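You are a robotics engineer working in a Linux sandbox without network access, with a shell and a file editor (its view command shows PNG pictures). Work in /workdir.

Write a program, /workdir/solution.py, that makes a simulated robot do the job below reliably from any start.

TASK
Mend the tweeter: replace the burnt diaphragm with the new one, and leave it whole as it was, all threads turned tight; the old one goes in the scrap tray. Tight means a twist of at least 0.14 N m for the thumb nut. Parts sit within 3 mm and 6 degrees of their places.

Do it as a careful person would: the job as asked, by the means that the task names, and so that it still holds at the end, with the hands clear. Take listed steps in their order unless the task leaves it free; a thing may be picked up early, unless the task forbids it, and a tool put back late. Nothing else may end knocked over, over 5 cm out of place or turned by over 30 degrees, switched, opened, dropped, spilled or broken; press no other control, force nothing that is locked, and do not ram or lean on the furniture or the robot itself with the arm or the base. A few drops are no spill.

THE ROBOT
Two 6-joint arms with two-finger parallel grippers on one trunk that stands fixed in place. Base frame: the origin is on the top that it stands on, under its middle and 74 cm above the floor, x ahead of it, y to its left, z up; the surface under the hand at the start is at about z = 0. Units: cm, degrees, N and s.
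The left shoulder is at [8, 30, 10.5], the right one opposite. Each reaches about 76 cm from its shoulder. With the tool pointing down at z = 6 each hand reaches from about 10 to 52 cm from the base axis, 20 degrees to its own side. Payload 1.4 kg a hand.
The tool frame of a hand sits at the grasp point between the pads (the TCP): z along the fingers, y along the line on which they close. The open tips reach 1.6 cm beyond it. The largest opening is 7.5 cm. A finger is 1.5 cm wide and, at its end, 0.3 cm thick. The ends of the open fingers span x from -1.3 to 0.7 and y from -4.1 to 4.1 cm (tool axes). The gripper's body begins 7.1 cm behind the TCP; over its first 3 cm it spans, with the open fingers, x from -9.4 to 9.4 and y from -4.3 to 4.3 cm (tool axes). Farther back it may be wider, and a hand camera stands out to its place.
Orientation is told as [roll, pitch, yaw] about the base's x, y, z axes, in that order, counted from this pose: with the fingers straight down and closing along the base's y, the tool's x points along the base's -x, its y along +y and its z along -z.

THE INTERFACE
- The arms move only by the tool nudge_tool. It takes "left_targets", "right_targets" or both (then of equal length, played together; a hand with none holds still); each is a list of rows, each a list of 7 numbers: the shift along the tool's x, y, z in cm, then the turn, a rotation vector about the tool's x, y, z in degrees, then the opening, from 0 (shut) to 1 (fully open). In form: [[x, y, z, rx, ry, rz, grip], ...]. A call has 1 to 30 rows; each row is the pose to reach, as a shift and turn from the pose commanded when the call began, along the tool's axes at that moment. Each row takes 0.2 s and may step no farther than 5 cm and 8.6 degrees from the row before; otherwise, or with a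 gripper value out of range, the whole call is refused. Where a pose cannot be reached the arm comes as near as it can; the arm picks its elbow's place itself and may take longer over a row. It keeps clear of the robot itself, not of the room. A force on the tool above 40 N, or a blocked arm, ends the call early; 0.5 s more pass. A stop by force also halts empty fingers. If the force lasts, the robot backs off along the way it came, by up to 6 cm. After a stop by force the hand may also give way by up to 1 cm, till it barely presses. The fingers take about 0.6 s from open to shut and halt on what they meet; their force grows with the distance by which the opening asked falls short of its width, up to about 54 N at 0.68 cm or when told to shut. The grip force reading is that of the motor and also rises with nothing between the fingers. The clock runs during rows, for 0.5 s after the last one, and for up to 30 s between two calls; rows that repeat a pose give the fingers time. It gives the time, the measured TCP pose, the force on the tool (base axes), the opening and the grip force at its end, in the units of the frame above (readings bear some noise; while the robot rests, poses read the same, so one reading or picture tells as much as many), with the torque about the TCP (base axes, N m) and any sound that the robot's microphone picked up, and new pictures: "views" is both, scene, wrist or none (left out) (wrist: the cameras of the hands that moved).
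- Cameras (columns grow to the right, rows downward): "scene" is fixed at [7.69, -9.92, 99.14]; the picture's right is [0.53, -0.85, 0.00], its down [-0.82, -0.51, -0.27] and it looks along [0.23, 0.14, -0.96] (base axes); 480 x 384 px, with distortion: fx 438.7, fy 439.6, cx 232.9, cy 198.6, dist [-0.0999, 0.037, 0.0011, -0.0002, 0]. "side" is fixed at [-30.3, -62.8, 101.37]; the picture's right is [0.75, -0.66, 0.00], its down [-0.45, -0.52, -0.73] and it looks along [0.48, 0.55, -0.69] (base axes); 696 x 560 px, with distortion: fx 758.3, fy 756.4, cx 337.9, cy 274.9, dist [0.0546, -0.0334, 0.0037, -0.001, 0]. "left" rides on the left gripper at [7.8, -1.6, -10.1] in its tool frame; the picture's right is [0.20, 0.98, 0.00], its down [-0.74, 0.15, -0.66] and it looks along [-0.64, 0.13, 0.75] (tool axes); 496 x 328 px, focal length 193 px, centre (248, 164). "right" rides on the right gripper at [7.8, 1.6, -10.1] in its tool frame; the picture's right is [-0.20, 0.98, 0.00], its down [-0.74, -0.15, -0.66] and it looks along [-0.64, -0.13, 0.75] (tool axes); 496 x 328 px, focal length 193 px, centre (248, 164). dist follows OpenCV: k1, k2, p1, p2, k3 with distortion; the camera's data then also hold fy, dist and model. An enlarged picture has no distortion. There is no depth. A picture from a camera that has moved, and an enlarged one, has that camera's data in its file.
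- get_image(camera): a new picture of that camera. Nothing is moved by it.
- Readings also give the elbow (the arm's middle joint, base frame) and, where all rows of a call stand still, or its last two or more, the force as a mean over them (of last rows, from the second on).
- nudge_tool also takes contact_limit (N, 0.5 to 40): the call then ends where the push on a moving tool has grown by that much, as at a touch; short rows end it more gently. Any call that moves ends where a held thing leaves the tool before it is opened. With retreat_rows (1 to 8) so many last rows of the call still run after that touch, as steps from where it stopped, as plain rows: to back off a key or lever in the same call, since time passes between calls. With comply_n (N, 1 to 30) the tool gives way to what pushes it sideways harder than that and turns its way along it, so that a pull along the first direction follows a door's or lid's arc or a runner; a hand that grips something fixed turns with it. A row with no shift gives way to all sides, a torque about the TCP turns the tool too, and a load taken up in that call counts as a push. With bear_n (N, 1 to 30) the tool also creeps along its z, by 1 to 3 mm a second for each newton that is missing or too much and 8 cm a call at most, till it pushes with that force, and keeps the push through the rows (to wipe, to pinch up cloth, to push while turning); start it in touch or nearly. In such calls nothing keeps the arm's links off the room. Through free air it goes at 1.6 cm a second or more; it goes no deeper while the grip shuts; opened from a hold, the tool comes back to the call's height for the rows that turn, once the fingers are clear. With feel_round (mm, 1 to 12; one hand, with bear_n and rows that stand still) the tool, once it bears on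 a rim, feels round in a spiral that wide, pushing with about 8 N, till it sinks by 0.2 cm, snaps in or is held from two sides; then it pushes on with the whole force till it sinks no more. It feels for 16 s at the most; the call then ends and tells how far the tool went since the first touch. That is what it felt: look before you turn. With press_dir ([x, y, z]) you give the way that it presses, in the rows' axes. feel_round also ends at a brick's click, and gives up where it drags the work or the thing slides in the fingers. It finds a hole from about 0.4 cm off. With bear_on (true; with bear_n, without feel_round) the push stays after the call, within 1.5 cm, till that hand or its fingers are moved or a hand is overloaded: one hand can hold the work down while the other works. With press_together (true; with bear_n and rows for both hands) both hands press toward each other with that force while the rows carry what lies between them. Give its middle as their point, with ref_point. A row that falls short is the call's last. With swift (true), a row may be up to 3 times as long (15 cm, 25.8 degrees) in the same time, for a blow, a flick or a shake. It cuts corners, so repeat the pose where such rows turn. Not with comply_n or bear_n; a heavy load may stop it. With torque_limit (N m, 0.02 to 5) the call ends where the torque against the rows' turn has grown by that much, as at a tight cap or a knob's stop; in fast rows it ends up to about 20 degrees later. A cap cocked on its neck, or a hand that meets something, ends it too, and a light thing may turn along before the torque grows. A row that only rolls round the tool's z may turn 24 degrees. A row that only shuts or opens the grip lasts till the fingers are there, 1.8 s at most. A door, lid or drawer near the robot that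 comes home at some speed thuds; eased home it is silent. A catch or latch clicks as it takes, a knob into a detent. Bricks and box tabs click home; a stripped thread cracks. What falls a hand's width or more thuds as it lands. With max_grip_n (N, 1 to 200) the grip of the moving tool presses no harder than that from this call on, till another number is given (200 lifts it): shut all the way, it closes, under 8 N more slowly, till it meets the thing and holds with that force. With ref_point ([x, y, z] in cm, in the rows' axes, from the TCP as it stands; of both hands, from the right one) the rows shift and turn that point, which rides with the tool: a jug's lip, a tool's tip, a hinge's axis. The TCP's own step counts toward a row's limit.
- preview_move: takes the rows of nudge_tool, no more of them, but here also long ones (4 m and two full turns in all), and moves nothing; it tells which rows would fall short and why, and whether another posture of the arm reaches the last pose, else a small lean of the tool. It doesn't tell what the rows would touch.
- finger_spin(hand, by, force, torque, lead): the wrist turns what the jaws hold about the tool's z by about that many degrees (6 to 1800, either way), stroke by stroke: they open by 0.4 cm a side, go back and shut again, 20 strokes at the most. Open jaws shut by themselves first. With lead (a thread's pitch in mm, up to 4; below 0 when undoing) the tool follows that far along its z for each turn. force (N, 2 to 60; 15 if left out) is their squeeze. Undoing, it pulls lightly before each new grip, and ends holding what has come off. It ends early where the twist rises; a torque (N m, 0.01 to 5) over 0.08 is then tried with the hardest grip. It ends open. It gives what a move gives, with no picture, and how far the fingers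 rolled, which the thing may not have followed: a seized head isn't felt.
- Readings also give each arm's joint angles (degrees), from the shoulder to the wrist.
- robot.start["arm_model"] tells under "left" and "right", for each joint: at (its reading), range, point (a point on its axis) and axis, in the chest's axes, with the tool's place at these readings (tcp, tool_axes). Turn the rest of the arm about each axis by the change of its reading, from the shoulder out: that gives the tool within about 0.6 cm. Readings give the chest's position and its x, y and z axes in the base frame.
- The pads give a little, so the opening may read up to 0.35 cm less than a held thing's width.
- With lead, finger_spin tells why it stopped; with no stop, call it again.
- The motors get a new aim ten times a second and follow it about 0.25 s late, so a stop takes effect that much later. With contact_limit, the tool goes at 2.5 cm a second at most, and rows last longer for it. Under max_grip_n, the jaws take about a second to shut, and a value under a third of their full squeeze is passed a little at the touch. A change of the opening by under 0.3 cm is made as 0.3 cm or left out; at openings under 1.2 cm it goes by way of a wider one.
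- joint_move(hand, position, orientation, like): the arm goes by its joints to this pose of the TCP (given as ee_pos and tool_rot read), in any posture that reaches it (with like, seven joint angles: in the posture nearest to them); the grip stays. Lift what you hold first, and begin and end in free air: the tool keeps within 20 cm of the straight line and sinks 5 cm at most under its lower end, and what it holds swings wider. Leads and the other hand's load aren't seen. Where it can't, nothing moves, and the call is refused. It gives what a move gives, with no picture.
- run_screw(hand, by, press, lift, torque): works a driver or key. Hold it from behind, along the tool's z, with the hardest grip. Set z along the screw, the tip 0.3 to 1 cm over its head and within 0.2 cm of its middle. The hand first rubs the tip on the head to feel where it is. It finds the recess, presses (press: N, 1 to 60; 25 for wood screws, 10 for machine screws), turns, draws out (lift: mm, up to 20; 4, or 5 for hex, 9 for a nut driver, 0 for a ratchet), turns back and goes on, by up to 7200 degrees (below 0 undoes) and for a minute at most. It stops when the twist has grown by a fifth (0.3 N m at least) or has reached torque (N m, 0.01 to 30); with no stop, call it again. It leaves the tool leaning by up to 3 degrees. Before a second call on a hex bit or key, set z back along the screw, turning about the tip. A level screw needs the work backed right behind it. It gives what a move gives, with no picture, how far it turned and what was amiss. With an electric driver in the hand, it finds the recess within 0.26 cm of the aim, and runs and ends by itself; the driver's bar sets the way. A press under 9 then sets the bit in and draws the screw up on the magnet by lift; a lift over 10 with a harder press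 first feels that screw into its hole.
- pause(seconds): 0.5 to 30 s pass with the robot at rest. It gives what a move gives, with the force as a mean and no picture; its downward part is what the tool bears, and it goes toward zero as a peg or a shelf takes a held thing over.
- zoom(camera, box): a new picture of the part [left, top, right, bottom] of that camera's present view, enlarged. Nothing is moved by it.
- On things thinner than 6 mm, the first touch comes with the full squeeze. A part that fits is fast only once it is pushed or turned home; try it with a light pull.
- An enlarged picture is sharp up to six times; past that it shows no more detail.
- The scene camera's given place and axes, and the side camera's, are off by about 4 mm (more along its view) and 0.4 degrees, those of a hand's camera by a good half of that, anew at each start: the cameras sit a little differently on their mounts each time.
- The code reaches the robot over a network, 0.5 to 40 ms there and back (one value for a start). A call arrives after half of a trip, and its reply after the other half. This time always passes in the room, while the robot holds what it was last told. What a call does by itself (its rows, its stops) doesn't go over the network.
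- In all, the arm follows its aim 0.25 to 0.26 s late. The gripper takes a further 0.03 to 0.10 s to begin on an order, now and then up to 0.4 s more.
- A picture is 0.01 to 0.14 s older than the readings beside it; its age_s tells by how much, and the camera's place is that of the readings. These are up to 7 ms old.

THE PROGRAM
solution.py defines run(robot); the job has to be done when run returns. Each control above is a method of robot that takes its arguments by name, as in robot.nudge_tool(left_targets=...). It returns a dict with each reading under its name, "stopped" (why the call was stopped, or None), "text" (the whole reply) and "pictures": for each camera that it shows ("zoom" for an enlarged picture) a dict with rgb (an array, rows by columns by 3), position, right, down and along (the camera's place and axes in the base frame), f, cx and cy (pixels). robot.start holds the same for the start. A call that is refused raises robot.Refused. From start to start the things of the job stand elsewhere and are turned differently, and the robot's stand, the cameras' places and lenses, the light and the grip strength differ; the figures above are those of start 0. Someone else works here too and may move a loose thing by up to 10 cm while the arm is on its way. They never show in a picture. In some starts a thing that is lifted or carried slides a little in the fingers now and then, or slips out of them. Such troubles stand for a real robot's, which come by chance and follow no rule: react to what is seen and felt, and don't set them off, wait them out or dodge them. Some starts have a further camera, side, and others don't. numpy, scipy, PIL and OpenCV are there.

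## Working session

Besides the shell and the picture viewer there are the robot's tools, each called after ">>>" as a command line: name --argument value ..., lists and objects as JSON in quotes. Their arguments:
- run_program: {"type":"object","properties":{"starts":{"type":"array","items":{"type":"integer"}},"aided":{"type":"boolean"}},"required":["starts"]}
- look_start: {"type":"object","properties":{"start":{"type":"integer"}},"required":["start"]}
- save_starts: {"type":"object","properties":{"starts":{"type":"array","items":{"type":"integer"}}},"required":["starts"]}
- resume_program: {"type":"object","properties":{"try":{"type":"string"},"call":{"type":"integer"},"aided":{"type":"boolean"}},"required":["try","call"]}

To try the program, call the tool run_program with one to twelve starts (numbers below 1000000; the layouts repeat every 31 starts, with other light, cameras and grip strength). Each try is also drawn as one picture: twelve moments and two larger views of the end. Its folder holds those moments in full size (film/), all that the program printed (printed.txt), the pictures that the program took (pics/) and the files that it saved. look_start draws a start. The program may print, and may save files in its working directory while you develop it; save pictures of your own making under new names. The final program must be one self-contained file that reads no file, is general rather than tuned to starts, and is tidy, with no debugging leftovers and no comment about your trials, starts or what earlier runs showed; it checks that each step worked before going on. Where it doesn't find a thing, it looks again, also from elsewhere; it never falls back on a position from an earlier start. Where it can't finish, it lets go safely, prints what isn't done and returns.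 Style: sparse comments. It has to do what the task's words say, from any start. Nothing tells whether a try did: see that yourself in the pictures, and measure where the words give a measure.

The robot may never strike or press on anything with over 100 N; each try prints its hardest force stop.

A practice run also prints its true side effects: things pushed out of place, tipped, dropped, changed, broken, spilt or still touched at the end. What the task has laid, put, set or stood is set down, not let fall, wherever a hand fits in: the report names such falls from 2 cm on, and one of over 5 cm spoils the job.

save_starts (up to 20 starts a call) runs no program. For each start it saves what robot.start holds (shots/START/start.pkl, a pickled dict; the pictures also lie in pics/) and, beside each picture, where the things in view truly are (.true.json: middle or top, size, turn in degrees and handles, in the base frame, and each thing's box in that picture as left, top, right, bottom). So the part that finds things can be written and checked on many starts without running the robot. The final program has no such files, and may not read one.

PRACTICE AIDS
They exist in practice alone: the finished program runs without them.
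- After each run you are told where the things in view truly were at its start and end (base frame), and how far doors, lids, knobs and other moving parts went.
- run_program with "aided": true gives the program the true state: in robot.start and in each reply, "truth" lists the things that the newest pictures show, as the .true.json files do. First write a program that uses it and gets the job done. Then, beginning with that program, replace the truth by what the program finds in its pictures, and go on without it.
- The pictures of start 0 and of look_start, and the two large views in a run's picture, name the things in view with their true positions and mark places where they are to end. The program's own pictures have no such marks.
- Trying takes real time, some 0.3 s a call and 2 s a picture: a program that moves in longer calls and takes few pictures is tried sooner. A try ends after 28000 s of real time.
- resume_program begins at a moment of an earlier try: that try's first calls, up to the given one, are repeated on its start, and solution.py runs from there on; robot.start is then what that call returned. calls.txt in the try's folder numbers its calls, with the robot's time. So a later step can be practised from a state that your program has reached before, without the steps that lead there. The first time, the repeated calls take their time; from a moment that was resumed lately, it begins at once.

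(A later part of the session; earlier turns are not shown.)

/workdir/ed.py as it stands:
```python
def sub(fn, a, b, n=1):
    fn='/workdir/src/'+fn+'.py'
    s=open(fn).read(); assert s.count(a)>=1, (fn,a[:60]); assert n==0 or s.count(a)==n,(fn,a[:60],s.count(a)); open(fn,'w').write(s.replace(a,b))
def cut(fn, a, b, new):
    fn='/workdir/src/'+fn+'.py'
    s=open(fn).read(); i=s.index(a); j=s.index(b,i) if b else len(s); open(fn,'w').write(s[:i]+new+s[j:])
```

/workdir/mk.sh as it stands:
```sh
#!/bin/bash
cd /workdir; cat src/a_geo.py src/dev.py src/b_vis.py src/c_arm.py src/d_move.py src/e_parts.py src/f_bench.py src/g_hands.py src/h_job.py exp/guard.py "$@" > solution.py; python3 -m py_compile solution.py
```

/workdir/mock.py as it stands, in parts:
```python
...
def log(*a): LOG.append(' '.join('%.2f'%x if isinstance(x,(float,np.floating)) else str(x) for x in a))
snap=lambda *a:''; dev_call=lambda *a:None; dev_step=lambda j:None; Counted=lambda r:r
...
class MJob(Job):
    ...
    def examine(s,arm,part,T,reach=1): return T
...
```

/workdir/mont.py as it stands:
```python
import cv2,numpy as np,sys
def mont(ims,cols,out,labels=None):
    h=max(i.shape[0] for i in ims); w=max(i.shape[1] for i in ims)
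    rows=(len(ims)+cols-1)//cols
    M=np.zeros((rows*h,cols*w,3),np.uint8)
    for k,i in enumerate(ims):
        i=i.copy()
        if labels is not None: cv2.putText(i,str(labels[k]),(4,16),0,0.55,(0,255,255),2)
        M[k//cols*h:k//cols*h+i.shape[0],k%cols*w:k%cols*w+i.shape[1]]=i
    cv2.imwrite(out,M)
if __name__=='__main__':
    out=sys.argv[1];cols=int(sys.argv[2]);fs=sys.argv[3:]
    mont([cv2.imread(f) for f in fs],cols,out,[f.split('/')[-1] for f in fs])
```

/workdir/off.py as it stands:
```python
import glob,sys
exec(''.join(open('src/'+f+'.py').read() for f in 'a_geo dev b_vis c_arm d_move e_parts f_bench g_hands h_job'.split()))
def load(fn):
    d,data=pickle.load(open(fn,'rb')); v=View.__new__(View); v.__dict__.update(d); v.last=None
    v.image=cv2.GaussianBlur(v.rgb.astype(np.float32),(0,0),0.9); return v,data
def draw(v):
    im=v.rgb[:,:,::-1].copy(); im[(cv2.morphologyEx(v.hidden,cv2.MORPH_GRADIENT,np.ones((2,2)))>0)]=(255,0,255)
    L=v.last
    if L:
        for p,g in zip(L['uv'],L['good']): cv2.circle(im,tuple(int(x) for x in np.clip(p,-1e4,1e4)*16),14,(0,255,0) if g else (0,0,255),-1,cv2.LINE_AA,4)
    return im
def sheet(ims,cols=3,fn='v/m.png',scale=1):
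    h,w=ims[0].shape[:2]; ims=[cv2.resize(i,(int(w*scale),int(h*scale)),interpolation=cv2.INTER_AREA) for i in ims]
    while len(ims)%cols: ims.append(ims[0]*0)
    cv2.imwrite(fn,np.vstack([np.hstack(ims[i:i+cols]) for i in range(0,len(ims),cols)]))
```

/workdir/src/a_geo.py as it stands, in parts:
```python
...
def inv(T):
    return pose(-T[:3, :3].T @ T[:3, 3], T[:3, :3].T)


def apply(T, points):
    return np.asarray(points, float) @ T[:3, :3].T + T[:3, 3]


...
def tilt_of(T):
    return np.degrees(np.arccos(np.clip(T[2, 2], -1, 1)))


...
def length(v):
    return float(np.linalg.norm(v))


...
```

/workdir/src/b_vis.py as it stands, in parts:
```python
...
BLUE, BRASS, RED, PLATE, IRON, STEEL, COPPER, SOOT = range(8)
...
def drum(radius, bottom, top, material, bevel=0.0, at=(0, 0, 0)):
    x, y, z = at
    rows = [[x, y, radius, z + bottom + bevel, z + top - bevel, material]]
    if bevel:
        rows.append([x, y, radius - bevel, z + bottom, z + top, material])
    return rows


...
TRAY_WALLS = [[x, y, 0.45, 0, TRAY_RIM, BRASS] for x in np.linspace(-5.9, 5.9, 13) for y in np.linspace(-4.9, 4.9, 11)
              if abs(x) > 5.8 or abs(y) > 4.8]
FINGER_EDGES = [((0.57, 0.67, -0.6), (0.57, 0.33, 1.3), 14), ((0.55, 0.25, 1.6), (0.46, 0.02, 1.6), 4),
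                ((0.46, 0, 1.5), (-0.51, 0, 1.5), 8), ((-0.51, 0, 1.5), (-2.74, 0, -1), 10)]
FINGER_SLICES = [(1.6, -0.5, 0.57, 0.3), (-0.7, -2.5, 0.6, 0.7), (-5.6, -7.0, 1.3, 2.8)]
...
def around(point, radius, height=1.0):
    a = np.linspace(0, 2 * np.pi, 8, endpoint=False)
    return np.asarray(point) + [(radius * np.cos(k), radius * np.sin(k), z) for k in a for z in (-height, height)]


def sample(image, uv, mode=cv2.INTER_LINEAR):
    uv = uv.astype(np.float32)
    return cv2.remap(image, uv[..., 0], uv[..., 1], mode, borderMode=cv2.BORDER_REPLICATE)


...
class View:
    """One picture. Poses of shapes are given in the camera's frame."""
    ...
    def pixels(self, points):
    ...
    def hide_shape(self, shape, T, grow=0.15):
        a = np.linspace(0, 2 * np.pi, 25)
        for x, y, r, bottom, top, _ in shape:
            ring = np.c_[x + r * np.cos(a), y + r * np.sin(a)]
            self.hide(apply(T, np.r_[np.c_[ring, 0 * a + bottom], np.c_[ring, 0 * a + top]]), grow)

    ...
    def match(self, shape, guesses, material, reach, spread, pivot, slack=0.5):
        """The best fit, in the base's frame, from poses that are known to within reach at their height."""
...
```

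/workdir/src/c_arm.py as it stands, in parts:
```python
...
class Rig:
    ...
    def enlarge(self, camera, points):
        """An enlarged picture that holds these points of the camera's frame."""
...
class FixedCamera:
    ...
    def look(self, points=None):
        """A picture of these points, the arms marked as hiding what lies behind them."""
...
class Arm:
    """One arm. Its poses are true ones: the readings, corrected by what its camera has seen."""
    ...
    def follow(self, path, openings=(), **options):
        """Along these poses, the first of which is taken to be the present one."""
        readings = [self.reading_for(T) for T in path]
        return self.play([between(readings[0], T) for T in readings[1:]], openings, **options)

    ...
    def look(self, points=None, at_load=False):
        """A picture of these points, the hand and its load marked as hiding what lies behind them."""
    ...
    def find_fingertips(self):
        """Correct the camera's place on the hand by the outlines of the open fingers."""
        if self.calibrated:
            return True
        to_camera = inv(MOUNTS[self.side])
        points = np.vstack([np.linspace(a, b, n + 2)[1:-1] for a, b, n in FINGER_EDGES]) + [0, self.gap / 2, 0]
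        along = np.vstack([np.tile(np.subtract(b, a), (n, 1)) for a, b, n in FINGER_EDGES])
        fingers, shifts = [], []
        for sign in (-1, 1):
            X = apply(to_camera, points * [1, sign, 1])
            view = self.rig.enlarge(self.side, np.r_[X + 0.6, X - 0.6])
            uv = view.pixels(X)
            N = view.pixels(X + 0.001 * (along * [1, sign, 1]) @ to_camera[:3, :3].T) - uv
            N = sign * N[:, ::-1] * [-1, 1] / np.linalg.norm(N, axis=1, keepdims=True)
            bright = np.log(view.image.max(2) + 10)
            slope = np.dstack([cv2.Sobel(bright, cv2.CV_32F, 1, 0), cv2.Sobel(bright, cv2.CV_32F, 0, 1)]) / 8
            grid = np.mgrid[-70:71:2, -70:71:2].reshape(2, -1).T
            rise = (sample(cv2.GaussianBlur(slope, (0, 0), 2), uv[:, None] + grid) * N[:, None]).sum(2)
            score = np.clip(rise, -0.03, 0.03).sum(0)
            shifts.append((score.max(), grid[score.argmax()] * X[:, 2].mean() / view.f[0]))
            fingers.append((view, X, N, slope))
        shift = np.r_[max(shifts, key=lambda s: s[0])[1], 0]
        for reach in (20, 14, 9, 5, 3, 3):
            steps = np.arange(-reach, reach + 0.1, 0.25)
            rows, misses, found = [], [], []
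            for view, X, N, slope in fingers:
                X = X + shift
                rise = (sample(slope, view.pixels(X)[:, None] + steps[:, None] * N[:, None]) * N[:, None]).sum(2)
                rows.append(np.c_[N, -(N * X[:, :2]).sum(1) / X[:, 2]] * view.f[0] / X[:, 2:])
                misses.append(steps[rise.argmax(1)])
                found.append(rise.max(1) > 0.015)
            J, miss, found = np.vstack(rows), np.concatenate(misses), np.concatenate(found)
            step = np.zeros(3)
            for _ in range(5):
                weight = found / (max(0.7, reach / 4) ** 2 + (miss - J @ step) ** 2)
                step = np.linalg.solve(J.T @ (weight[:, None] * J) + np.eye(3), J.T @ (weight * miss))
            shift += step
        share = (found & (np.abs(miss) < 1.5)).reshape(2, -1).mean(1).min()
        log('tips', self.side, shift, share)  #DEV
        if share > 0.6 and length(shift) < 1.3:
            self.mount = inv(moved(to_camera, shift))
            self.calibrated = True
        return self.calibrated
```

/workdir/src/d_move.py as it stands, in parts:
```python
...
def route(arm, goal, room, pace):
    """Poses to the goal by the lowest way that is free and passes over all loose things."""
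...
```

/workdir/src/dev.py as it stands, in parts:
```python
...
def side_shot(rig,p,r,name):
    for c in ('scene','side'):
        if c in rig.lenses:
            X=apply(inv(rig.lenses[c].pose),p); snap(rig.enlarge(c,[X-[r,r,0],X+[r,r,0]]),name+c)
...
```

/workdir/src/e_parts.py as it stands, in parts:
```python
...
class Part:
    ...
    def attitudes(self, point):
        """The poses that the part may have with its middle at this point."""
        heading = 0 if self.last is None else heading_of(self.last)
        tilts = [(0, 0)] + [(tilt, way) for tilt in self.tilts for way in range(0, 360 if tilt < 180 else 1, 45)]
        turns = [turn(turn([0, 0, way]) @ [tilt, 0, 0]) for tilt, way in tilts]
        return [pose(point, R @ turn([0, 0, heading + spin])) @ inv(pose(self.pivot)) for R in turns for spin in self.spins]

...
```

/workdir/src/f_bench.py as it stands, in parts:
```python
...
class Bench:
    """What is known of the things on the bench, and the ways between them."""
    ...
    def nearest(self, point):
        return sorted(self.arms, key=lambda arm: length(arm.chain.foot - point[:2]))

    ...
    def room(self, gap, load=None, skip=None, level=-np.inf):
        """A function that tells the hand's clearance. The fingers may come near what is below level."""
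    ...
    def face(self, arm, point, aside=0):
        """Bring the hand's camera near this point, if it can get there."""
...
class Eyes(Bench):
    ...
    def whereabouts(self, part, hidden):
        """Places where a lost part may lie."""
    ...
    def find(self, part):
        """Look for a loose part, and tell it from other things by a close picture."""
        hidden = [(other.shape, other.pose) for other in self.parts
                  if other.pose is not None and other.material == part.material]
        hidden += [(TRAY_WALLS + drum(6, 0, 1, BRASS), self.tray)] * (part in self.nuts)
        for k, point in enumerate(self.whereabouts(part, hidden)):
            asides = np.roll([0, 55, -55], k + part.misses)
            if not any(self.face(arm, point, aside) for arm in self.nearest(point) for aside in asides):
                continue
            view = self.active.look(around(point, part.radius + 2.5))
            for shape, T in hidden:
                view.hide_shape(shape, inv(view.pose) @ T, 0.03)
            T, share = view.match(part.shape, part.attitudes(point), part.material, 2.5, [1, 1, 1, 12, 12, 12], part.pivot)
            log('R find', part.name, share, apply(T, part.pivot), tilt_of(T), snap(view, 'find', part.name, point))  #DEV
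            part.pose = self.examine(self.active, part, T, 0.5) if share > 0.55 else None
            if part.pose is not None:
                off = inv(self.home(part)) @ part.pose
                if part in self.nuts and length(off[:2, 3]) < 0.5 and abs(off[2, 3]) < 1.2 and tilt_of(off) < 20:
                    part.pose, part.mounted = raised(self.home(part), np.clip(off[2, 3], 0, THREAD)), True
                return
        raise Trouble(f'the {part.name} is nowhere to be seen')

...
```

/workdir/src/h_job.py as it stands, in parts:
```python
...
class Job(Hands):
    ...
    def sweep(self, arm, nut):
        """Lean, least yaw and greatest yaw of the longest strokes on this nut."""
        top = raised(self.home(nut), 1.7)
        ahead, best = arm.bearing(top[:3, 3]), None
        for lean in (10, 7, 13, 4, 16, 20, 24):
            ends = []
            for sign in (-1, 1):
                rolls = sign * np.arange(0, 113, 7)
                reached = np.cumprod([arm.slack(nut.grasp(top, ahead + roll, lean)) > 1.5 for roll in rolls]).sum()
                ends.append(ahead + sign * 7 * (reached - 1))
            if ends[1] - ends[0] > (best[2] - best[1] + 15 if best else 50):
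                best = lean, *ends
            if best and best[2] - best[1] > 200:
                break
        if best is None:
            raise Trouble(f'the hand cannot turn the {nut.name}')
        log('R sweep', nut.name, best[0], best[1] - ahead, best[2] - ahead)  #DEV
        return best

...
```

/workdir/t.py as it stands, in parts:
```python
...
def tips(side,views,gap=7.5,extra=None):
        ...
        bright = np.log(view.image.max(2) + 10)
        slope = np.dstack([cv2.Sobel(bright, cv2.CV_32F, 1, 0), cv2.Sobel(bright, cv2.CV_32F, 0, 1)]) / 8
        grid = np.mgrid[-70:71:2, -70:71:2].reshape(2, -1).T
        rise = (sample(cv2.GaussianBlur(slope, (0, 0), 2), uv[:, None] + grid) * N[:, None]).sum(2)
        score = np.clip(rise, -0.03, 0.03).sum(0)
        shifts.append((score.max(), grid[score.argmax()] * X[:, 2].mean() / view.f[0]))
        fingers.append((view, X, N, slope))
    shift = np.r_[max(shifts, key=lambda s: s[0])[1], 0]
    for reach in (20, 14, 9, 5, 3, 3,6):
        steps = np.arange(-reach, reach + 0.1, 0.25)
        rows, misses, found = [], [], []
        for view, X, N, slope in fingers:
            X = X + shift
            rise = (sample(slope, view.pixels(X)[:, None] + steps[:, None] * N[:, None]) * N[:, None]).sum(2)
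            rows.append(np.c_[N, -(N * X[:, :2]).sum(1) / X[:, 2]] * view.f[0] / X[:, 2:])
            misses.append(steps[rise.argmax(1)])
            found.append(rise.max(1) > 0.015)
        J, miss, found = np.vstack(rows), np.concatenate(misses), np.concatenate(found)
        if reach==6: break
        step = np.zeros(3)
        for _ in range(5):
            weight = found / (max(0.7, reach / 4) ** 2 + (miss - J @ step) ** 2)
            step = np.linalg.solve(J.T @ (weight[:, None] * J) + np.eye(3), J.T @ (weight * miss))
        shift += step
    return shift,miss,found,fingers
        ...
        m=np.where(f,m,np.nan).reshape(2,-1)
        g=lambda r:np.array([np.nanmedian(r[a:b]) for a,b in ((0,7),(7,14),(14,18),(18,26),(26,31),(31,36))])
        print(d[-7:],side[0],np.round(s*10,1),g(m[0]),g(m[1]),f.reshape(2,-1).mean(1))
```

```bash
cd /workdir && python3 - <<'E'
from ed import *
sub('c_arm',"for reach in (20, 14, 9, 5, 3, 3):","for reach in (20, 14, 9, 7, 7):")
sub('c_arm',"weight = found / (max(0.7, reach / 4) ** 2 + (miss - J @ step) ** 2)","weight = found / ((reach / 4) ** 2 + (miss - J @ step) ** 2)")
sub('c_arm',"(np.abs(miss) < 1.5)).reshape","(np.abs(miss) < 3.5)).reshape")
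sub('b_vis',"((-0.51, 0, 1.5), (-2.74, 0, -1), 10)","((-0.51, 0, 1.5), (-2.03, 0, -0.2), 8)")
sub('h_job',"lean)) > 1.5 for roll in rolls]","lean)) > 3.5 for roll in rolls]")
cut('f_bench',"        hidden = [(other.shape, other.pose) for other in self.parts\n","            if part.pose is not None:\n                off",'''        alike = [other for other in self.parts if other.pose is not None and other.material == part.material]
        hidden = [(other.shape, other.pose) for other in alike]
        hidden += [(TRAY_WALLS + drum(6, 0, 1, BRASS), self.tray)] * (part in self.nuts)

        def is_other(point):
            return any(length(point - apply(other.pose, other.pivot)) < 1.4 * part.radius for other in alike)

        for k, point in enumerate(self.whereabouts(part, hidden)):
            asides = np.roll([0, 55, -55], k + part.misses)
            if is_other(point) or not any(self.face(arm, point, aside) for arm in self.nearest(point) for aside in asides):
                continue
            view = self.active.look(around(point, part.radius + 2.5))
            for shape, T in hidden:
                view.hide_shape(shape, inv(view.pose) @ T, 0.03)
            T, share = view.match(part.shape, part.attitudes(point), part.material, 2.5, [1, 1, 1, 12, 12, 12], part.pivot)
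            log('R find', part.name, share, apply(T, part.pivot), tilt_of(T), snap(view, 'find', part.name, point))  #DEV
            if share > 0.55 and not is_other(apply(T, part.pivot)):
                part.pose = self.examine(self.active, part, T, 0.5)
''')
E
cat > exp/drop.py <<'E'
DROPS=dict(p=0.35,most=4,names=('nut','cover','diaphragm'))
_travel=Bench.travel
_D=dict(n=0,rng=None,seen=set())
def travel(self,arm,goal):
    if _D['rng'] is None: _D['rng']=np.random.default_rng(int(abs(sum(self.rig.robot.start['left_ee_pos'])*1000+sum(self.rig.robot.start['right_ee_pos'])*37000))+DROPS.get('seed',0))
    rng=_D['rng']; part=arm.load
    key=(part.name,self.new.mounted) if part else None
    if part is None or key in _D['seen'] or _D['n']>=DROPS['most'] or not any(n in part.name for n in DROPS['names']): return _travel(self,arm,goal)
    _D['seen'].add(key)
    if rng.random()>DROPS['p']: return _travel(self,arm,goal)
    path=route(arm,goal,self.room(arm.gap,arm.load),2.5)
    k=int(rng.integers(0,max(1,min(len(path)-3,24))))
    _D['n']+=1; log('R DROP',part.name,k,len(path),(path[k]@part.held)[:3,3]-self.tweeter[:3,3])
    p=path[:k+3]; w=min(7.5,part.width+1.0)
    try: arm.follow(p+[p[-1]]*6,[0]*k+[w]*3+[0])
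    finally: side_shot(self.rig,self.tweeter[:3,3]+[0,0,3],16,'drop')
    log('R NODROP'); return _travel(self,arm,goal)
Bench.travel=travel
_r2=run
def run(robot):
    import builtins
    P=builtins.print; out=[]
    globals()['print']=lambda *a,**k:(P(*a,**k) if 'file' in k else out.append(str(a[0])))
    _r2(robot); P(len(out)-1,'troubles;',out[-1][:100])
E
sed -i 's/for reach in (20, 14, 9, 5, 3, 3,6)/for reach in (20, 14, 9, 7, 7, 6)/; s/max(0.7, reach \/ 4)/(reach \/ 4)/; s/(26,31),(31,36)/(26,30),(30,34)/' t.py; sed -i 's/print(d\[-7:\].*/print(round((np.abs(m)<3.5).mean(1).min(),2),end=" ")/' t.py; python3 t.py 2>/dev/null; ./mk.sh exp/drop.py; timeout 500 python3 mock.py 15 24 4 2>&1 | tail -3;  rm -f s[0-9][0-9][0-9]_*.jpg s[0-9][0-9][0-9]_*.pkl log.txt
```

```text
1.0 1.0 0.97 0.94 0.97 0.97 1.0 0.88 0.82 1.0 0.24 1.0 0.91 0.85 0.85 0.82 1.0 0.94 1.0 0.94 1.0 1.0 1.0 0.76 0.91 0.97 0.85 0.85 1.0 0.97 0.97 0.97 15 The tweeter is mended.;    short 0 t 368 cpu 25 l10 l30 l10 l10 l15 l10 l10 ['[-7.7  14.75  1.2 ]'] [['-77.00', '70.00']]
24 The tweeter is mended.;    short 0 t 368 cpu 25 l10 l30 l15 l10 l15 l10 l10 ['[-7.7 11.   1.2]'] [['-70.00', '77.00']]
4 The tweeter is mended.;    short 0 t 383 cpu 25 r10 r10 r25 r10 r10 r10 r10 ['[ -6.45 -11.5    1.2 ]'] [['-77.00', '70.00']]
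```

```bash
cd /workdir && python3 - <<'E'
from ed import *
cut('c_arm',"        fingers, shifts = [], []\n","        for reach in (20, 14",'''        shifts = np.mgrid[-0.7:0.7:0.03, -0.7:0.7:0.03, -1:1:0.1].reshape(3, -1).T
        fingers, score = [], 0
        for sign in (-1, 1):
            X = apply(to_camera, points * [1, sign, 1])
            view = self.rig.enlarge(self.side, np.r_[X + 0.6, X - 0.6])
            N = view.pixels(X + 0.001 * (along * [1, sign, 1]) @ to_camera[:3, :3].T) - view.pixels(X)
            N = sign * N[:, ::-1] * [-1, 1] / np.linalg.norm(N, axis=1, keepdims=True)
            bright = np.log(view.image.max(2) + 10)
            slope = np.dstack([cv2.Sobel(bright, cv2.CV_32F, 1, 0), cv2.Sobel(bright, cv2.CV_32F, 0, 1)]) / 8
            blurred = cv2.GaussianBlur(slope, (0, 0), 2)
            for part in zip(X, N):
                uv = view.pixels(part[0] + shifts).reshape(20, -1, 2)
                score = score + np.clip(sample(blurred, uv) @ part[1], -0.03, 0.03).ravel()
            fingers.append((view, X, N, slope))
        shift = shifts[score.argmax()]
''')
sub('c_arm',"""            for part in zip(X, N):
                uv = view.pixels(part[0] + shifts).reshape(20, -1, 2)
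                score = score + np.clip(sample(blurred, uv) @ part[1], -0.03, 0.03).ravel()
""","""            for point, normal in zip(X, N):
                score = score + np.clip(sample(blurred, view.pixels(point + shifts)) @ normal, -0.03, 0.03)
""")
sub('c_arm',"shifts = np.mgrid[-0.7:0.7:0.03, -0.7:0.7:0.03, -1:1:0.1].reshape(3, -1).T","shifts = np.mgrid[-0.7:0.7:0.03, -0.7:0.7:0.03, -1:1:0.1].reshape(3, 20, -1).T")
sub('c_arm',"shift = shifts[score.argmax()]","shift = shifts.reshape(-1, 3)[score.argmax()]")
sub('c_arm',"for reach in (20, 14, 9, 7, 7):","for reach in (9, 7, 7):")
E
cat > t.py <<'E'
from off import *
import json,os
def pic(fn):
    d=json.load(open(fn[:-4]+'.json')); d['rgb']=cv2.imread(fn)[:,:,::-1].copy(); return View(d)
out=[]
def log(*a): out.append('%s %.2f'%(np.round(a[2]*10).astype(int),a[3]))
class R: pass
for d in sorted(glob.glob('runs/02[01]_*')):
    for side,ks in (('left',(1,2)),('right',(3,4))):
        views=[pic(f'{d}/pics/00{k}_zoom.png') for k in ks]
        a=Arm.__new__(Arm); a.calibrated=False; a.side=side; a.rig=R(); a.rig.state={side+'_finger_gap':7.5}; a.rig.enlarge=lambda *k:views.pop(0)
        t=time.time(); a.find_fingertips()
print(' | '.join(out),time.time()-t)
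E
python3 t.py
```

```text
 0.08006668090820312
```

```bash
cd /workdir && sed -i 's/^def log(\*a): out/import off\ndef lg(*a): out/; s/^class R: pass/off.log=lg\nclass R: pass/' t.py && python3 t.py; rm -f log.txt
```

```text
[ 1 -1 -1] 1.00 | [ 0 -1  2] 1.00 | [-1 -1  1] 0.97 | [-1 -1 -1] 0.94 | [-1  0 -1] 0.97 | [-2  2  1] 0.97 | [ 2 -1 -5] 1.00 | [0 0 3] 0.88 | [ 1  1 -2] 0.79 | [-1 -1  3] 1.00 | [1 0 7] 0.85 | [2 2 1] 1.00 | [-2 -1  5] 0.91 | [-1  2 -1] 0.85 | [-1  1 -2] 0.85 | [2 2 3] 0.82 | [-2 -1 -4] 1.00 | [ 1 -3 -2] 0.94 | [0 0 3] 1.00 | [ 2 -1  0] 0.94 | [-3 -2  0] 1.00 | [ 2  1 -1] 1.00 | [-1  1  0] 1.00 | [ 1 -1 -1] 0.74 | [2 1 0] 0.91 | [-1 -1  1] 0.97 | [2 0 2] 0.85 | [-2  0  3] 0.85 | [-1  0  3] 1.00 | [ 1 -1 -1] 0.97 | [-1  0 -2] 0.97 | [ 1 -1  1] 0.94 0.0722661018371582
```

```bash
cd /workdir && ./mk.sh exp/drop.py
```

```text
(no output)
```

>>> run_program --starts '[100,101,104,105,107,110,111,115]'

```text
start 100: the program ran to its end; ended at 1109 s after 696 calls; force stops 0; side effects: none; picture: runs/022_start100/film.png
truly, at the start (base frame, cm): new diaphragm middle [38.8, 14.9, 2.1], turned 95.0 degrees; back cover middle [32.0, 2.5, 8.5], turned -90.0 degrees; thumb nut middle [28.9, -1.5, 9.6], turned -90.0 degrees; thumb nut middle [35.8, 2.5, 9.6], turned -90.0 degrees; thumb nut middle [28.9, 6.5, 9.6], turned -90.0 degrees; scrap tray top [35.2, -19.0, 1.5], turned -93.0 degrees; scrap tray middle [35.2, -19.0, 2.4], turned -93.0 degrees; tweeter leaflet middle [56.7, 5.7, 13.3], turned -90.0 degrees; tweeter magnet middle [31.2, 2.5, 5.6], turned -90.0 degrees; brown job board middle [30.7, 2.5, 1.0], turned -90.0 degrees
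truly, at the end (base frame, cm): new diaphragm middle [31.3, 2.5, 7.1], turned 143.0 degrees; back cover middle [32.1, 2.5, 8.5], turned -90.0 degrees; thumb nut middle [28.9, -1.5, 9.6], turned -120.0 degrees; thumb nut middle [35.8, 2.5, 9.6], turned -110.0 degrees; thumb nut middle [28.9, 6.5, 9.6], turned 170.0 degrees; burnt diaphragm middle [35.9, -19.3, 2.5], turned -77.0 degrees; scrap tray top [35.2, -19.0, 1.5], turned -93.0 degrees; valve carton middle [16.2, -90.8, 1.2], turned -10.0 degrees; scrap tray middle [35.2, -19.0, 2.4], turned -93.0 degrees
4 troubles; The tweeter is mended.

start 101: the program ran to its end; ended at 1198 s after 646 calls; force stops 0; side effects: none; picture: runs/022_start101/film.png
truly, at the start (base frame, cm): new diaphragm middle [27.4, 15.0, 2.1], turned -148.0 degrees; back cover middle [32.0, 2.5, 8.5], turned -90.0 degrees; thumb nut middle [28.9, -1.5, 9.6], turned -90.0 degrees; thumb nut middle [35.8, 2.5, 9.6], turned -90.0 degrees; thumb nut middle [28.9, 6.5, 9.6], turned -90.0 degrees; scrap tray top [35.2, -19.0, 1.5], turned -93.0 degrees; scrap tray middle [35.2, -19.0, 2.4], turned -93.0 degrees; tweeter magnet middle [31.2, 2.5, 5.6], turned -90.0 degrees; brown job board middle [30.7, 2.5, 1.0], turned -90.0 degrees; tweeter leaflet middle [57.0, 3.3, 13.3], turned -90.0 degrees
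truly, at the end (base frame, cm): back cover middle [32.0, 2.5, 8.5], turned -90.0 degrees; thumb nut middle [33.2, -8.6, 1.8], turned -4.0 degrees; thumb nut middle [37.3, 4.2, 2.0], turned -133.0 degrees; thumb nut middle [22.0, 9.1, 1.8], turned 155.0 degrees; burnt diaphragm middle [35.9, -19.0, 2.5], turned -93.0 degrees; scrap tray top [35.2, -19.0, 1.5], turned -93.0 degrees; valve carton middle [16.2, -90.8, 1.2], turned -10.0 degrees; scrap tray middle [35.2, -19.0, 2.4], turned -93.0 degrees
13 troubles; Not done: the thumb nut 1 is not tight; the thumb nut 2 is not tight; the thumb nut 3 is not tight

start 104: the program ran to its end; ended at 786 s after 476 calls; force stops 0; side effects: none; picture: runs/022_start104/film.png
truly, at the start (base frame, cm): new diaphragm middle [30.3, 9.5, 2.1], turned 13.0 degrees; back cover middle [32.0, -2.5, 8.5], turned -90.0 degrees; thumb nut middle [28.9, -6.5, 9.6], turned -90.0 degrees; thumb nut middle [35.8, -2.5, 9.6], turned -90.0 degrees; thumb nut middle [28.9, 1.5, 9.6], turned -90.0 degrees; scrap tray top [35.2, -24.0, 1.5], turned -93.0 degrees; scrap tray middle [35.2, -24.0, 2.4], turned -93.0 degrees; tweeter magnet middle [31.2, -2.5, 5.6], turned -90.0 degrees; tweeter leaflet middle [57.4, -4.9, 13.3], turned -90.0 degrees; brown job board middle [30.7, -2.5, 1.0], turned -90.0 degrees
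truly, at the end (base frame, cm): new diaphragm middle [31.2, -2.5, 7.1], turned -102.0 degrees; back cover middle [14.1, -9.7, 1.8], turned -87.0 degrees; thumb nut middle [32.5, -11.6, 1.8], turned -94.0 degrees; thumb nut middle [37.3, -10.7, 1.8], turned -121.0 degrees; thumb nut middle [22.7, 4.8, 1.8], turned -76.0 degrees; burnt diaphragm middle [35.5, -24.1, 2.5], turned 130.0 degrees; scrap tray top [35.2, -24.1, 1.5], turned -93.0 degrees; scrap tray middle [35.2, -24.1, 2.4], turned -93.0 degrees; valve carton middle [16.2, -95.8, 1.2], turned -10.0 degrees
14 troubles; Not done: the back cover is not in place; the thumb nut 1 is not tight; the thumb nut 2 is not tight

start 105: the program ran to its end; ended at 1007 s after 619 calls; force stops 0; side effects: none; picture: runs/022_start105/film.png
truly, at the start (base frame, cm): new diaphragm middle [41.1, 25.9, 2.1], turned 41.0 degrees; back cover middle [32.0, 7.5, 8.5], turned -90.0 degrees; thumb nut middle [28.9, 3.5, 9.6], turned -90.0 degrees; thumb nut middle [35.8, 7.5, 9.6], turned -90.0 degrees; thumb nut middle [28.9, 11.5, 9.6], turned -90.0 degrees; scrap tray middle [35.2, -14.0, 2.4], turned -93.0 degrees; tweeter magnet middle [31.2, 7.5, 5.6], turned -90.0 degrees; tweeter leaflet middle [56.9, 10.3, 13.3], turned -90.0 degrees; brown job board middle [30.7, 7.5, 1.0], turned -90.0 degrees
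truly, at the end (base frame, cm): back cover middle [32.1, 7.6, 8.5], turned -90.0 degrees; thumb nut middle [28.9, 3.6, 9.6], turned -179.0 degrees; thumb nut middle [35.8, 7.5, 9.6], turned -169.0 degrees; thumb nut middle [28.9, 11.5, 9.6], turned 46.0 degrees; burnt diaphragm middle [36.4, -14.1, 2.5], turned -66.0 degrees; scrap tray top [35.2, -14.0, 1.5], turned -93.0 degrees; valve carton middle [16.2, -85.8, 1.2], turned -10.0 degrees
2 troubles; The tweeter is mended.

start 107: the program ran to its end; ended at 2453 s after 1039 calls; force stops 0; side effects: none; picture: runs/022_start107/film.png
truly, at the start (base frame, cm): new diaphragm middle [29.6, 20.5, 2.1], turned -175.0 degrees; back cover middle [32.0, 2.5, 8.5], turned -90.0 degrees; thumb nut middle [28.9, -1.5, 9.6], turned -90.0 degrees; thumb nut middle [35.8, 2.5, 9.6], turned -90.0 degrees; thumb nut middle [28.9, 6.5, 9.6], turned -90.0 degrees; scrap tray top [35.2, -19.0, 1.5], turned -93.0 degrees; scrap tray middle [35.2, -19.0, 2.4], turned -93.0 degrees; tweeter magnet middle [31.2, 2.5, 5.6], turned -90.0 degrees; brown job board middle [30.7, 2.5, 1.0], turned -90.0 degrees; tweeter leaflet middle [57.5, 3.6, 13.3], turned -91.0 degrees
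truly, at the end (base frame, cm): new diaphragm middle [31.2, 2.6, 7.1], turned -156.0 degrees; back cover middle [28.1, 8.2, 8.1], turned -133.0 degrees; thumb nut middle [27.8, -3.7, 1.8], turned 1.0 degrees; thumb nut middle [37.0, 11.2, 1.8], turned -127.0 degrees; thumb nut middle [31.3, 11.8, 1.8], turned -96.0 degrees; burnt diaphragm middle [35.7, -19.2, 2.5], turned -89.0 degrees; scrap tray top [35.2, -19.0, 1.5], turned -93.0 degrees; valve carton middle [16.2, -90.8, 1.2], turned -10.0 degrees; scrap tray middle [35.2, -19.0, 2.4], turned -93.0 degrees
13 troubles; Not done: the back cover is not in place; the thumb nut 1 is not tight; the thumb nut 2 is not tight

start 110: the program ran to its end; ended at 1060 s after 662 calls; force stops 0; side effects: none; picture: runs/022_start110/film.png
truly, at the start (base frame, cm): new diaphragm middle [34.8, 15.2, 2.1], turned 98.0 degrees; back cover middle [32.0, 2.5, 8.5], turned -90.0 degrees; thumb nut middle [28.9, -1.5, 9.6], turned -90.0 degrees; thumb nut middle [35.8, 2.5, 9.6], turned -90.0 degrees; thumb nut middle [28.9, 6.5, 9.6], turned -90.0 degrees; scrap tray top [35.2, -19.0, 1.5], turned -93.0 degrees; scrap tray middle [35.2, -19.0, 2.4], turned -93.0 degrees; tweeter magnet middle [31.2, 2.5, 5.6], turned -90.0 degrees; brown job board middle [30.7, 2.5, 1.0], turned -90.0 degrees; tweeter leaflet middle [56.0, 2.5, 13.3], turned -90.0 degrees
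truly, at the end (base frame, cm): new diaphragm middle [31.2, 2.5, 7.1], turned 121.0 degrees; back cover middle [32.0, 2.6, 8.5], turned -90.0 degrees; thumb nut middle [28.9, -1.5, 9.6], turned -56.0 degrees; thumb nut middle [35.8, 2.5, 9.6], turned -99.0 degrees; thumb nut middle [28.9, 6.5, 9.6], turned -162.0 degrees; burnt diaphragm middle [35.8, -18.9, 2.5], turned -77.0 degrees; scrap tray top [35.2, -19.0, 1.5], turned -93.0 degrees; valve carton middle [16.2, -90.8, 1.2], turned -10.0 degrees; scrap tray middle [35.2, -19.0, 2.4], turned -93.0 degrees
4 troubles; The tweeter is mended.

start 111: the program ran to its end; ended at 865 s after 399 calls; force stops 0; side effects: horn burnt was dropped, not set down; picture: runs/022_start111/film.png
truly, at the start (base frame, cm): new diaphragm middle [31.5, 38.2, 2.1], turned 12.0 degrees; back cover middle [32.0, 12.5, 8.5], turned -90.0 degrees; thumb nut middle [28.9, 8.5, 9.6], turned -90.0 degrees; thumb nut middle [35.8, 12.5, 9.6], turned -90.0 degrees; thumb nut middle [28.9, 16.5, 9.6], turned -90.0 degrees; scrap tray top [35.2, -9.0, 1.5], turned -93.0 degrees; tweeter magnet middle [31.2, 12.5, 5.6], turned -90.0 degrees; brown job board middle [30.7, 12.5, 1.0], turned -90.0 degrees; scrap tray middle [35.2, -9.0, 2.4], turned -93.0 degrees; tweeter leaflet middle [56.9, 10.0, 13.3], turned -89.0 degrees
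truly, at the end (base frame, cm): new diaphragm middle [31.5, 38.2, 2.1], turned 12.0 degrees; back cover middle [25.8, 22.9, 2.9], turned -113.0 degrees; thumb nut middle [22.2, 7.3, 1.8], turned -154.0 degrees; thumb nut middle [39.9, 19.2, 1.8], turned -147.0 degrees; thumb nut middle [32.4, 23.1, 1.8], turned -106.0 degrees; burnt diaphragm middle [35.8, 0.9, 2.1], turned -119.0 degrees; scrap tray top [35.2, -9.1, 1.5], turned -93.0 degrees; valve carton middle [16.2, -80.8, 1.2], turned -10.0 degrees; brown mailer left inner wall middle [4.7, -90.7, 0.2], turned to -0.0 degrees (shut 90.0, open 0.0); brown mailer left wall top middle [4.7, -93.8, 0.2], turned to -0.0 degrees (shut 90.0, open 0.0); brown mailer left lid wing middle [20.7, -99.0, 0.2], turned to 0.0 degrees (shut 90.0, open 0.0); brown mailer left back ear middle [12.6, -98.1, 0.2], turned to 0.0 degrees (shut 90.0, open 0.0)
truly, parts that move: brown mailer left inner wall turns from 90 (shut) to 0 (open) degrees: -0 at the start, -0 to -0 on the way, -0 at the end; brown mailer left lid wing turns from 90 (shut) to 0 (open) degrees: 0 at the start, 0 to 0 on the way, 0 at the end; brown mailer left back ear turns from 90 (shut) to 0 (open) degrees: 0 at the start, 0 to 0 on the way, 0 at the end; brown mailer left wall top turns from 90 (shut) to 0 (open) degrees: -0 at the start, -0 to -0 on the way, -0 at the end
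13 troubles; Not done: the burnt diaphragm is not in the scrap tray; the new diaphragm is not in place; the back

start 115: the program ran to its end; ended at 1201 s after 736 calls; force stops 0; side effects: none; picture: runs/022_start115/film.png
truly, at the start (base frame, cm): new diaphragm middle [19.5, 0.7, 2.1], turned -88.0 degrees; back cover middle [32.0, 7.5, 8.5], turned -90.0 degrees; thumb nut middle [28.9, 3.5, 9.6], turned -90.0 degrees; thumb nut middle [35.8, 7.5, 9.6], turned -90.0 degrees; thumb nut middle [28.9, 11.5, 9.6], turned -90.0 degrees; scrap tray top [35.2, -14.0, 1.5], turned -93.0 degrees; scrap tray middle [35.2, -14.0, 2.4], turned -93.0 degrees; tweeter magnet middle [31.2, 7.5, 5.6], turned -90.0 degrees; brown job board middle [30.7, 7.5, 1.0], turned -90.0 degrees; tweeter leaflet middle [56.0, 7.5, 13.3], turned -90.0 degrees
truly, at the end (base frame, cm): new diaphragm middle [31.2, 7.6, 7.1], turned -20.0 degrees; back cover middle [32.1, 7.5, 8.5], turned -90.0 degrees; thumb nut middle [28.9, 3.6, 9.6], turned 179.0 degrees; thumb nut middle [35.8, 7.5, 9.6], turned -162.0 degrees; thumb nut middle [28.9, 11.5, 9.6], turned -155.0 degrees; burnt diaphragm middle [35.6, -13.9, 2.5], turned -63.0 degrees; scrap tray top [35.2, -14.0, 1.5], turned -93.0 degrees; valve carton middle [16.2, -85.8, 1.2], turned -10.0 degrees; brown mailer left inner wall middle [4.7, -95.7, 0.2], turned to -0.0 degrees (shut 90.0, open 0.0)
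truly, parts that move: brown mailer left inner wall turns from 90 (shut) to 0 (open) degrees: -0 at the start, -0 to -0 on the way, -0 at the end
12 troubles; The tweeter is mended.
```

```bash
cd /workdir && cat > dr.py <<'E'
import sys,glob,re
for d in sorted(glob.glob(f'runs/{sys.argv[1]}_start*')):
    if len(sys.argv)>2 and d.split('start')[1] not in sys.argv[2:]: continue
    out=[]
    for l in open(d+'/log.txt'):
        m=re.match(r'\[(\d+) \d+s\] R (DROP|TROUBLE|NODROP|CRASH)(.*)',l)
        if m:
            t=re.sub(r'\s+',' ',m.group(3)).replace('the ','').replace('thumb ','').replace('back ','').replace('diaphragm','dia')
            if 'slipped' in t and out and out[-1][1].startswith('DROP'): continue
            t=('DROP' if m.group(2)=='DROP' else '')+re.sub(r'(\.\d)\d',r'\1',t)
            if out and out[-1][1]==t: out[-1][2]+=1
            else: out.append([m.group(1),t,1])
    print(d.split('start')[1]+':',' |'.join(f'{c}:{t}'+(f' x{n}' if n>1 else '') for c,t,n in out))
E
python3 dr.py 022
```

```text
100: 179:DROP nut 1 13 22 [ 8.2 6.1 11.6] |256:DROP new dia 4 15 [ 6.6 10.7 10.0] |451:DROP nut 2 4 13 [-7.6 -1.5 7.8] |474: nut 2 is not where it was
101: 185:DROP cover 9 15 [-8.0 -9.8 9.7 ] |236:DROP new dia 1 15 [-4. 12.4 5.2] |343:DROP nut 1 8 13 [ 5.1 1.1 12.7] |460: nut 1 is nowhere to be seen x2 |635: no hand can take nut 1 x8
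104: 68:DROP nut 3 10 31 [ 1.2 -8.9 11.6] |187:DROP nut 1 13 22 [ 6.1 -8.1 11.6] |236: hand was stopped on its way |238: burnt dia slipped out of fingers |321:DROP cover 6 15 [-5.1 -7.2 11.4] |349: fingers missed cover x9
105: 69:DROP nut 2 3 21 [-2.0 4.3 11.6] |214:DROP cover 9 15 [-7.8 11.6 9.7 ]
107: 69:DROP nut 2 11 23 [ 0.1 9.5 11.6] |124:DROP nut 3 14 25 [-9.0 -4.4 11.6] |239:DROP burnt dia 15 19 [ 3.8 -21.5 8.8] |333:DROP cover 6 14 [-4.5 5.7 11.2] |358: cover is not where it was |444: cover is nowhere to be seen x8
110: 117:DROP nut 3 16 20 [-9.0 -6.2 6.6 ] |184:DROP nut 1 4 19 [ 4.9 2.0 11.6] |212:DROP cover 7 15 [-6.6 8.5 12.1] |266:DROP burnt dia 0 19 [-0.0 -0.0 8.3 ]
111: 206:DROP burnt dia 7 17 [ 4.4 -11.8 11.7] |231: burnt dia is not where it was x12
115: 201:DROP burnt dia 12 17 [ 6.6 -20.3 10.3] |221: burnt dia is not where it was x10 |437:DROP nut 1 4 12 [8.5 3.1 8.3]
```

```bash
cd /workdir && cat > pk.py <<'E'
import sys,glob,cv2,numpy as np
from mont import mont
# pk.py cols width run_start:sNNN ...
cols,w=int(sys.argv[1]),int(sys.argv[2]); ims=[];L=[]
for a in sys.argv[3:]:
    r,ss=a.split(':')
    for s in ss.split(','):
        f=sorted(glob.glob(f'runs/{r.replace("_","_start")}/s{int(s):03d}_*.jpg'))[0]; i=cv2.imread(f); k=min(w/i.shape[1],w*.7/i.shape[0])
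        ims.append(cv2.resize(i,None,fx=k,fy=k,interpolation=cv2.INTER_AREA)); L.append(r.split('_')[1]+' '+f.split('/')[-1][1:-4])
mont(ims,cols,'v/a.jpg',L)
E
cat > lg.sh <<'E'
#!/bin/bash
# lg.sh run_start from to : R-lines between calls
awk -v a=$2 -v b=$3 -F'[][ ]' '$2>=a && $2<=b' runs/${1/_/_start}/log.txt | grep -v '    \. \|checkpoint\|travel' | sed 's/array(//g; s/thumb //; s/ \+/ /g; s/\] R /]/' | cut -c1-${4:-130}
E
chmod +x lg.sh; ./lg.sh 022_104 321 362; ls runs/022_start104 | grep drop | tr '\n' ' '; ./lg.sh 022_107 333 385; ls runs/022_start107 | grep drop| tr '\n' ' '; ./lg.sh 022_111 206 245; ./lg.sh 022_115 201 235
```

```text
[321 544s]inhand back cover 0.99 [ 0.02 -0. 0.09 0.32 1.24 -0.12] s094_held
[321 544s]DROP back cover 6 15 [-5.18 -7.26 11.45]
[325 550s]TROUBLE the back cover slipped out of the fingers
[330 558s]patches 0 [(0.07, [ 11.5 , -25. , 3.36])), (0.06, [35.75, 35.75, 3.36])), (0.06, [ 11.25, -19. , 3.36])), (0.05, [ 28.75
[330 558s]patches 0 [(0.05, [ 18.75, -33. , 3.36])), (0.3, [15. , -7.5 , 3.36])), (0.1, [ 16. , -13.5 , 3.36])), (0.07, [14. , 3.5
[332 558s]patches 0 [(0.09, [ 12.25, -29. , 3.36])), (0.08, [33.75, 16. , 3.36])), (0.08, [12.25, 24. , 3.36])), (0.07, [ 20. , -3
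[332 558s]patches 0 [(0.1, [45.25, 2.75, 3.36])), (0.07, [31. , -5.75, 3.36])), (0.06, [31.5 , 0.25, 3.36])), (0.06, [ 14.25, -16.
[335 565s]find back cover 0.59 [15.7 -9.26 2.5 ] 14.93 s101_find
[336 565s]exam back cover 0.51 [-0.15 0.1 0.11 -4.25 -2.23 -2.58] s102_ex
[338 569s]find back cover 0.95 [14.64 -9.79 3.65] 0.79 s103_find
[339 569s]exam back cover 0.87 [-0.02 0. 0.07 -1. -0.9 -0.13] s104_ex
[340 572s]plan back cover right 10 -45.00
[343 580s]exam back cover 0.90 [ 0.01 0.05 -0.08 0.19 0.09 0.18] s105_ex
[345 582s]exam back cover 0.92 [ 0.07 -0.01 0.04 0.2 1.07 -0.09] s106_ex
[347 583s]exam back cover 0.90 [-0.1 0.03 0.03 0.04 1.57 0.33] s107_ex
[347 583s]took back cover [ 0.08 -0.1 0. 0.15 -0.43 0.02]
[349 586s]TROUBLE the fingers missed the back cover
[353 594s]find back cover 0.92 [14.59 -9.8 3.64] 0.27 s108_find
[354 594s]exam back cover 0.91 [-0.02 0.04 0.05 -1.43 -0.81 0.22] s109_ex
[355 596s]plan back cover right 15 -22.50
[358 603s]exam back cover 0.96 [ 0.1 0.07 -0.02 0.13 0.2 -0.42] s110_ex
[360 605s]exam back cover 0.92 [ 0.02 -0.02 -0.01 0.06 0.18 -0.15] s111_ex
s023_dropscene.jpg s024_dropside.jpg s042_dropscene.jpg s043_dropside.jpg s095_dropscene.jpg s096_dropside.jpg [333 593s]inhand back cover 1.00 [ 0.01 -0.05 0.05 -0.21 0.98 0.03] s099_held
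[333 593s]DROP back cover 6 14 [-4.5 5.77 11.29]
[337 600s]TROUBLE the back cover slipped out of the fingers
[342 607s]patches 0 [(0.08, [ 32. , -32.25, 3.36])), (0.08, [13. , 29. , 3.36])), (0.08, [ 12.75, -19.25, 3.36])), (0.07, [46.75, 
[342 607s]patches 0 [(0.09, [26.5 , 8.25, 3.36])), (0.08, [35.25, 21.75, 3.36])), (0.05, [29.25, -0.5 , 3.36])), (0.18, [27. , 6.2
[344 607s]patches 0 [(0.08, [13.25, 30.25, 3.36])), (0.08, [35. , 21. , 3.36])), (0.08, [16.25, 2.75, 3.36])), (0.08, [21. , 37.5 
[344 607s]patches 0 [(0.12, [16. , 2.75, 3.36])), (0.09, [13. , 10.25, 3.36])), (0.09, [35.25, 22. , 3.36])), (0.08, [31. , -2. , 
[346 613s]find back cover 0.43 [32.11 5.8 3.41] 26.14 s106_find
[348 618s]find back cover 0.29 [ 23.98 -13.05 3.09] 29.44 s107_find
[351 628s]find back cover 0.45 [26.9 7.6 10.85] 47.97 s108_find
[353 632s]find back cover 0.58 [27.74 8.17 9.22] 23.95 s109_find
[354 632s]exam back cover 0.56 [-0.07 0.03 0.06 -0.66 -1.6 -1.11] s110_ex
[355 634s]plan back cover left 10 0.00
[358 639s]exam back cover 0.38 [-0.16 0.2 -0.13 -1.51 -1.18 1.08] s111_ex
[358 639s]TROUBLE the back cover is not where it was
[362 646s]patches 0 [(0.08, [ 32.5 , -32.25, 3.36])), (0.08, [13. , 28.75, 3.36])), (0.08, [ 13. , -19. , 3.36])), (0.07, [15.75, 
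[362 646s]patches 0 [(0.08, [35. , 21.75, 3.36])), (0.07, [12.25, 8.5 , 3.36])), (0.05, [29.25, -0.25, 3.36])), (0.18, [27. , 6.25
[364 646s]patches 0 [(0.08, [13.25, 30.25, 3.36])), (0.08, [35. , 21. , 3.36])), (0.08, [16.25, 2.75, 3.36])), (0.08, [21. , 37.5 
[364 646s]patches 0 [(0.12, [47. , 8. , 3.36])), (0.1, [13.5 , 11.25, 3.36])), (0.08, [35.5 , 21.75, 3.36])), (0.06, [30.5 , -1.25
[366 652s]find back cover 0.47 [31.2 6.19 5.64] 10.27 s116_find
[368 657s]find back cover 0.30 [ 21.76 -13.87 1.32] 40.70 s117_find
[371 666s]find back cover 0.46 [26.9 7.55 10.95] 48.58 s118_find
[373 670s]find back cover 0.58 [27.85 8. 9.28] 23.17 s119_find
[374 670s]exam back cover 0.54 [-0.04 0.02 0.05 0.23 -0.66 0.1 ] s120_ex
[376 673s]patches 0 [(0.09, [46.25, -2.75, 3.36])), (0.08, [15.5 , 5. , 3.36])), (0.08, [13.5 , 10.75, 3.36])), (0.07, [ 46. , -15
[378 676s]find back cover 0.35 [28.56 2. 4.76] 5.25 s122_find
[380 680s]find back cover 0.42 [32.44 -5.69 3.14] 14.33 s123_find
[383 693s]find back cover 0.43 [36.6 5.01 3.11] 15.69 s124_find
[385 697s]find back cover 0.16 [48.79 -4.52 2.99] 27.37 s125_find
s023_dropscene.jpg s024_dropside.jpg s036_dropscene.jpg s037_dropside.jpg s064_dropscene.jpg s065_dropside.jpg s100_dropscene.jpg s101_dropside.jpg [206 401s]inhand burnt diaphragm 0.85 [ 0.03 0.02 0.01 -0.23 0.63 0. ] s050_held
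[206 401s]DROP burnt diaphragm 7 17 [ 4.48 -11.81 11.73]
[210 410s]TROUBLE the burnt diaphragm slipped out of the fingers
[217 421s]patches 2 [(0.06, [32.75, 39.25, 2.48])), (0.06, [36. , 1.5 , 2.48]))] s053_survey
[217 421s]patches 2 [(0.06, [32.75, 39.25, 2.48])), (0.06, [36. , 1.5 , 2.48])), (0.07, [36. , 1.25, 2.48]))] s054_survey
[219 421s]patches 2 [(0.06, [35.5 , 1. , 2.48]))] s055_survey
[219 421s]patches 2 [(0.06, [35.5 , 1. , 2.48])), (0.06, [35.5 , 1. , 2.48]))] s056_survey
[221 427s]find burnt diaphragm 0.90 [36. 1.06 2.75] 0.31 s057_find
[222 427s]exam burnt diaphragm 0.87 [-0. -0. -0. 0.35 -0.04 0.05] s058_ex
[223 429s]plan burnt diaphragm right 15 37.50
[228 447s]exam burnt diaphragm 0.78 [-0.16 0. -0.31 -1.56 -0.02 -0.01] s059_ex
[231 449s]exam burnt diaphragm 0.52 [ -0.07 0.11 -0.14 -10.29 -1.41 -0.02] s060_ex
[231 449s]TROUBLE the burnt diaphragm is not where it was
[237 465s]find burnt diaphragm 0.90 [35.98 1. 2.74] 0.37 s061_find
[238 465s]exam burnt diaphragm 0.85 [-0.01 0.01 0.02 0.4 0.18 -0.05] s062_ex
[239 466s]plan burnt diaphragm right 15 37.50
[244 484s]exam burnt diaphragm 0.76 [-0.12 -0.03 -0.39 0.65 -0.32 -0.09] s063_ex
[201 393s]inhand burnt diaphragm 0.81 [-0. 0.07 0.06 0.65 0.07 -0. ] s050_held
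[201 393s]DROP burnt diaphragm 12 17 [ 6.69 -20.34 10.37]
[205 404s]TROUBLE the burnt diaphragm slipped out of the fingers
[212 416s]patches 2 [(0.24, [20.75, 1.75, 2.48])), (0.06, [ 39.5 , -11.5 , 2.48]))] s053_survey
[212 416s]patches 2 [(0.24, [20.75, 1.75, 2.48])), (0.06, [ 39.5 , -11.5 , 2.48])), (0.08, [ 39.75, -11.25, 2.48]))] s054_survey
[214 416s]patches 2 [(0.07, [ 37.25, -13.25, 2.48]))] s055_survey
[214 416s]patches 2 [(0.07, [ 37.25, -13.25, 2.48])), (0.09, [ 37.25, -13.25, 2.48]))] s056_survey
[216 422s]find burnt diaphragm 1.00 [ 36.89 -13.17 3.24] 17.86 s057_find
[217 422s]exam burnt diaphragm 1.00 [-0.07 0.04 0.12 0.19 -0.38 0.06] s058_ex
[218 423s]plan burnt diaphragm right 10 -15.00
[221 434s]exam burnt diaphragm 0.18 [4.1 2.51 0.2 0.38 0.14 0.12] s059_ex
[221 434s]TROUBLE the burnt diaphragm is not where it was
[225 438s]find burnt diaphragm 1.00 [ 36.8 -13.25 3.45] 17.09 s060_find
[226 438s]exam burnt diaphragm 0.99 [ 0.01 -0. -0.01 0.24 0.44 0.08] s061_ex
[227 439s]plan burnt diaphragm right 10 -7.50
[230 450s]exam burnt diaphragm 0.83 [ 0.26 0.25 -0.02 0.23 4.88 0.04] s062_ex
[232 452s]exam burnt diaphragm 0.81 [ 0.1 -0.03 -0.06 -0.76 -0.55 -0.02] s063_ex
[235 454s]exam burnt diaphragm 0.53 [ 1.44 -0.16 -0.54 7.36 1.05 1.3 ] s064_ex
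[235 454s]TROUBLE the burnt diaphragm is not where it was
```

```bash
cd /workdir && python3 pk.py 4 400 022_104:96,103,105 022_107:101,109,111 022_111:57,59,60 022_115:57,59,64
```

```text
(no output)
```

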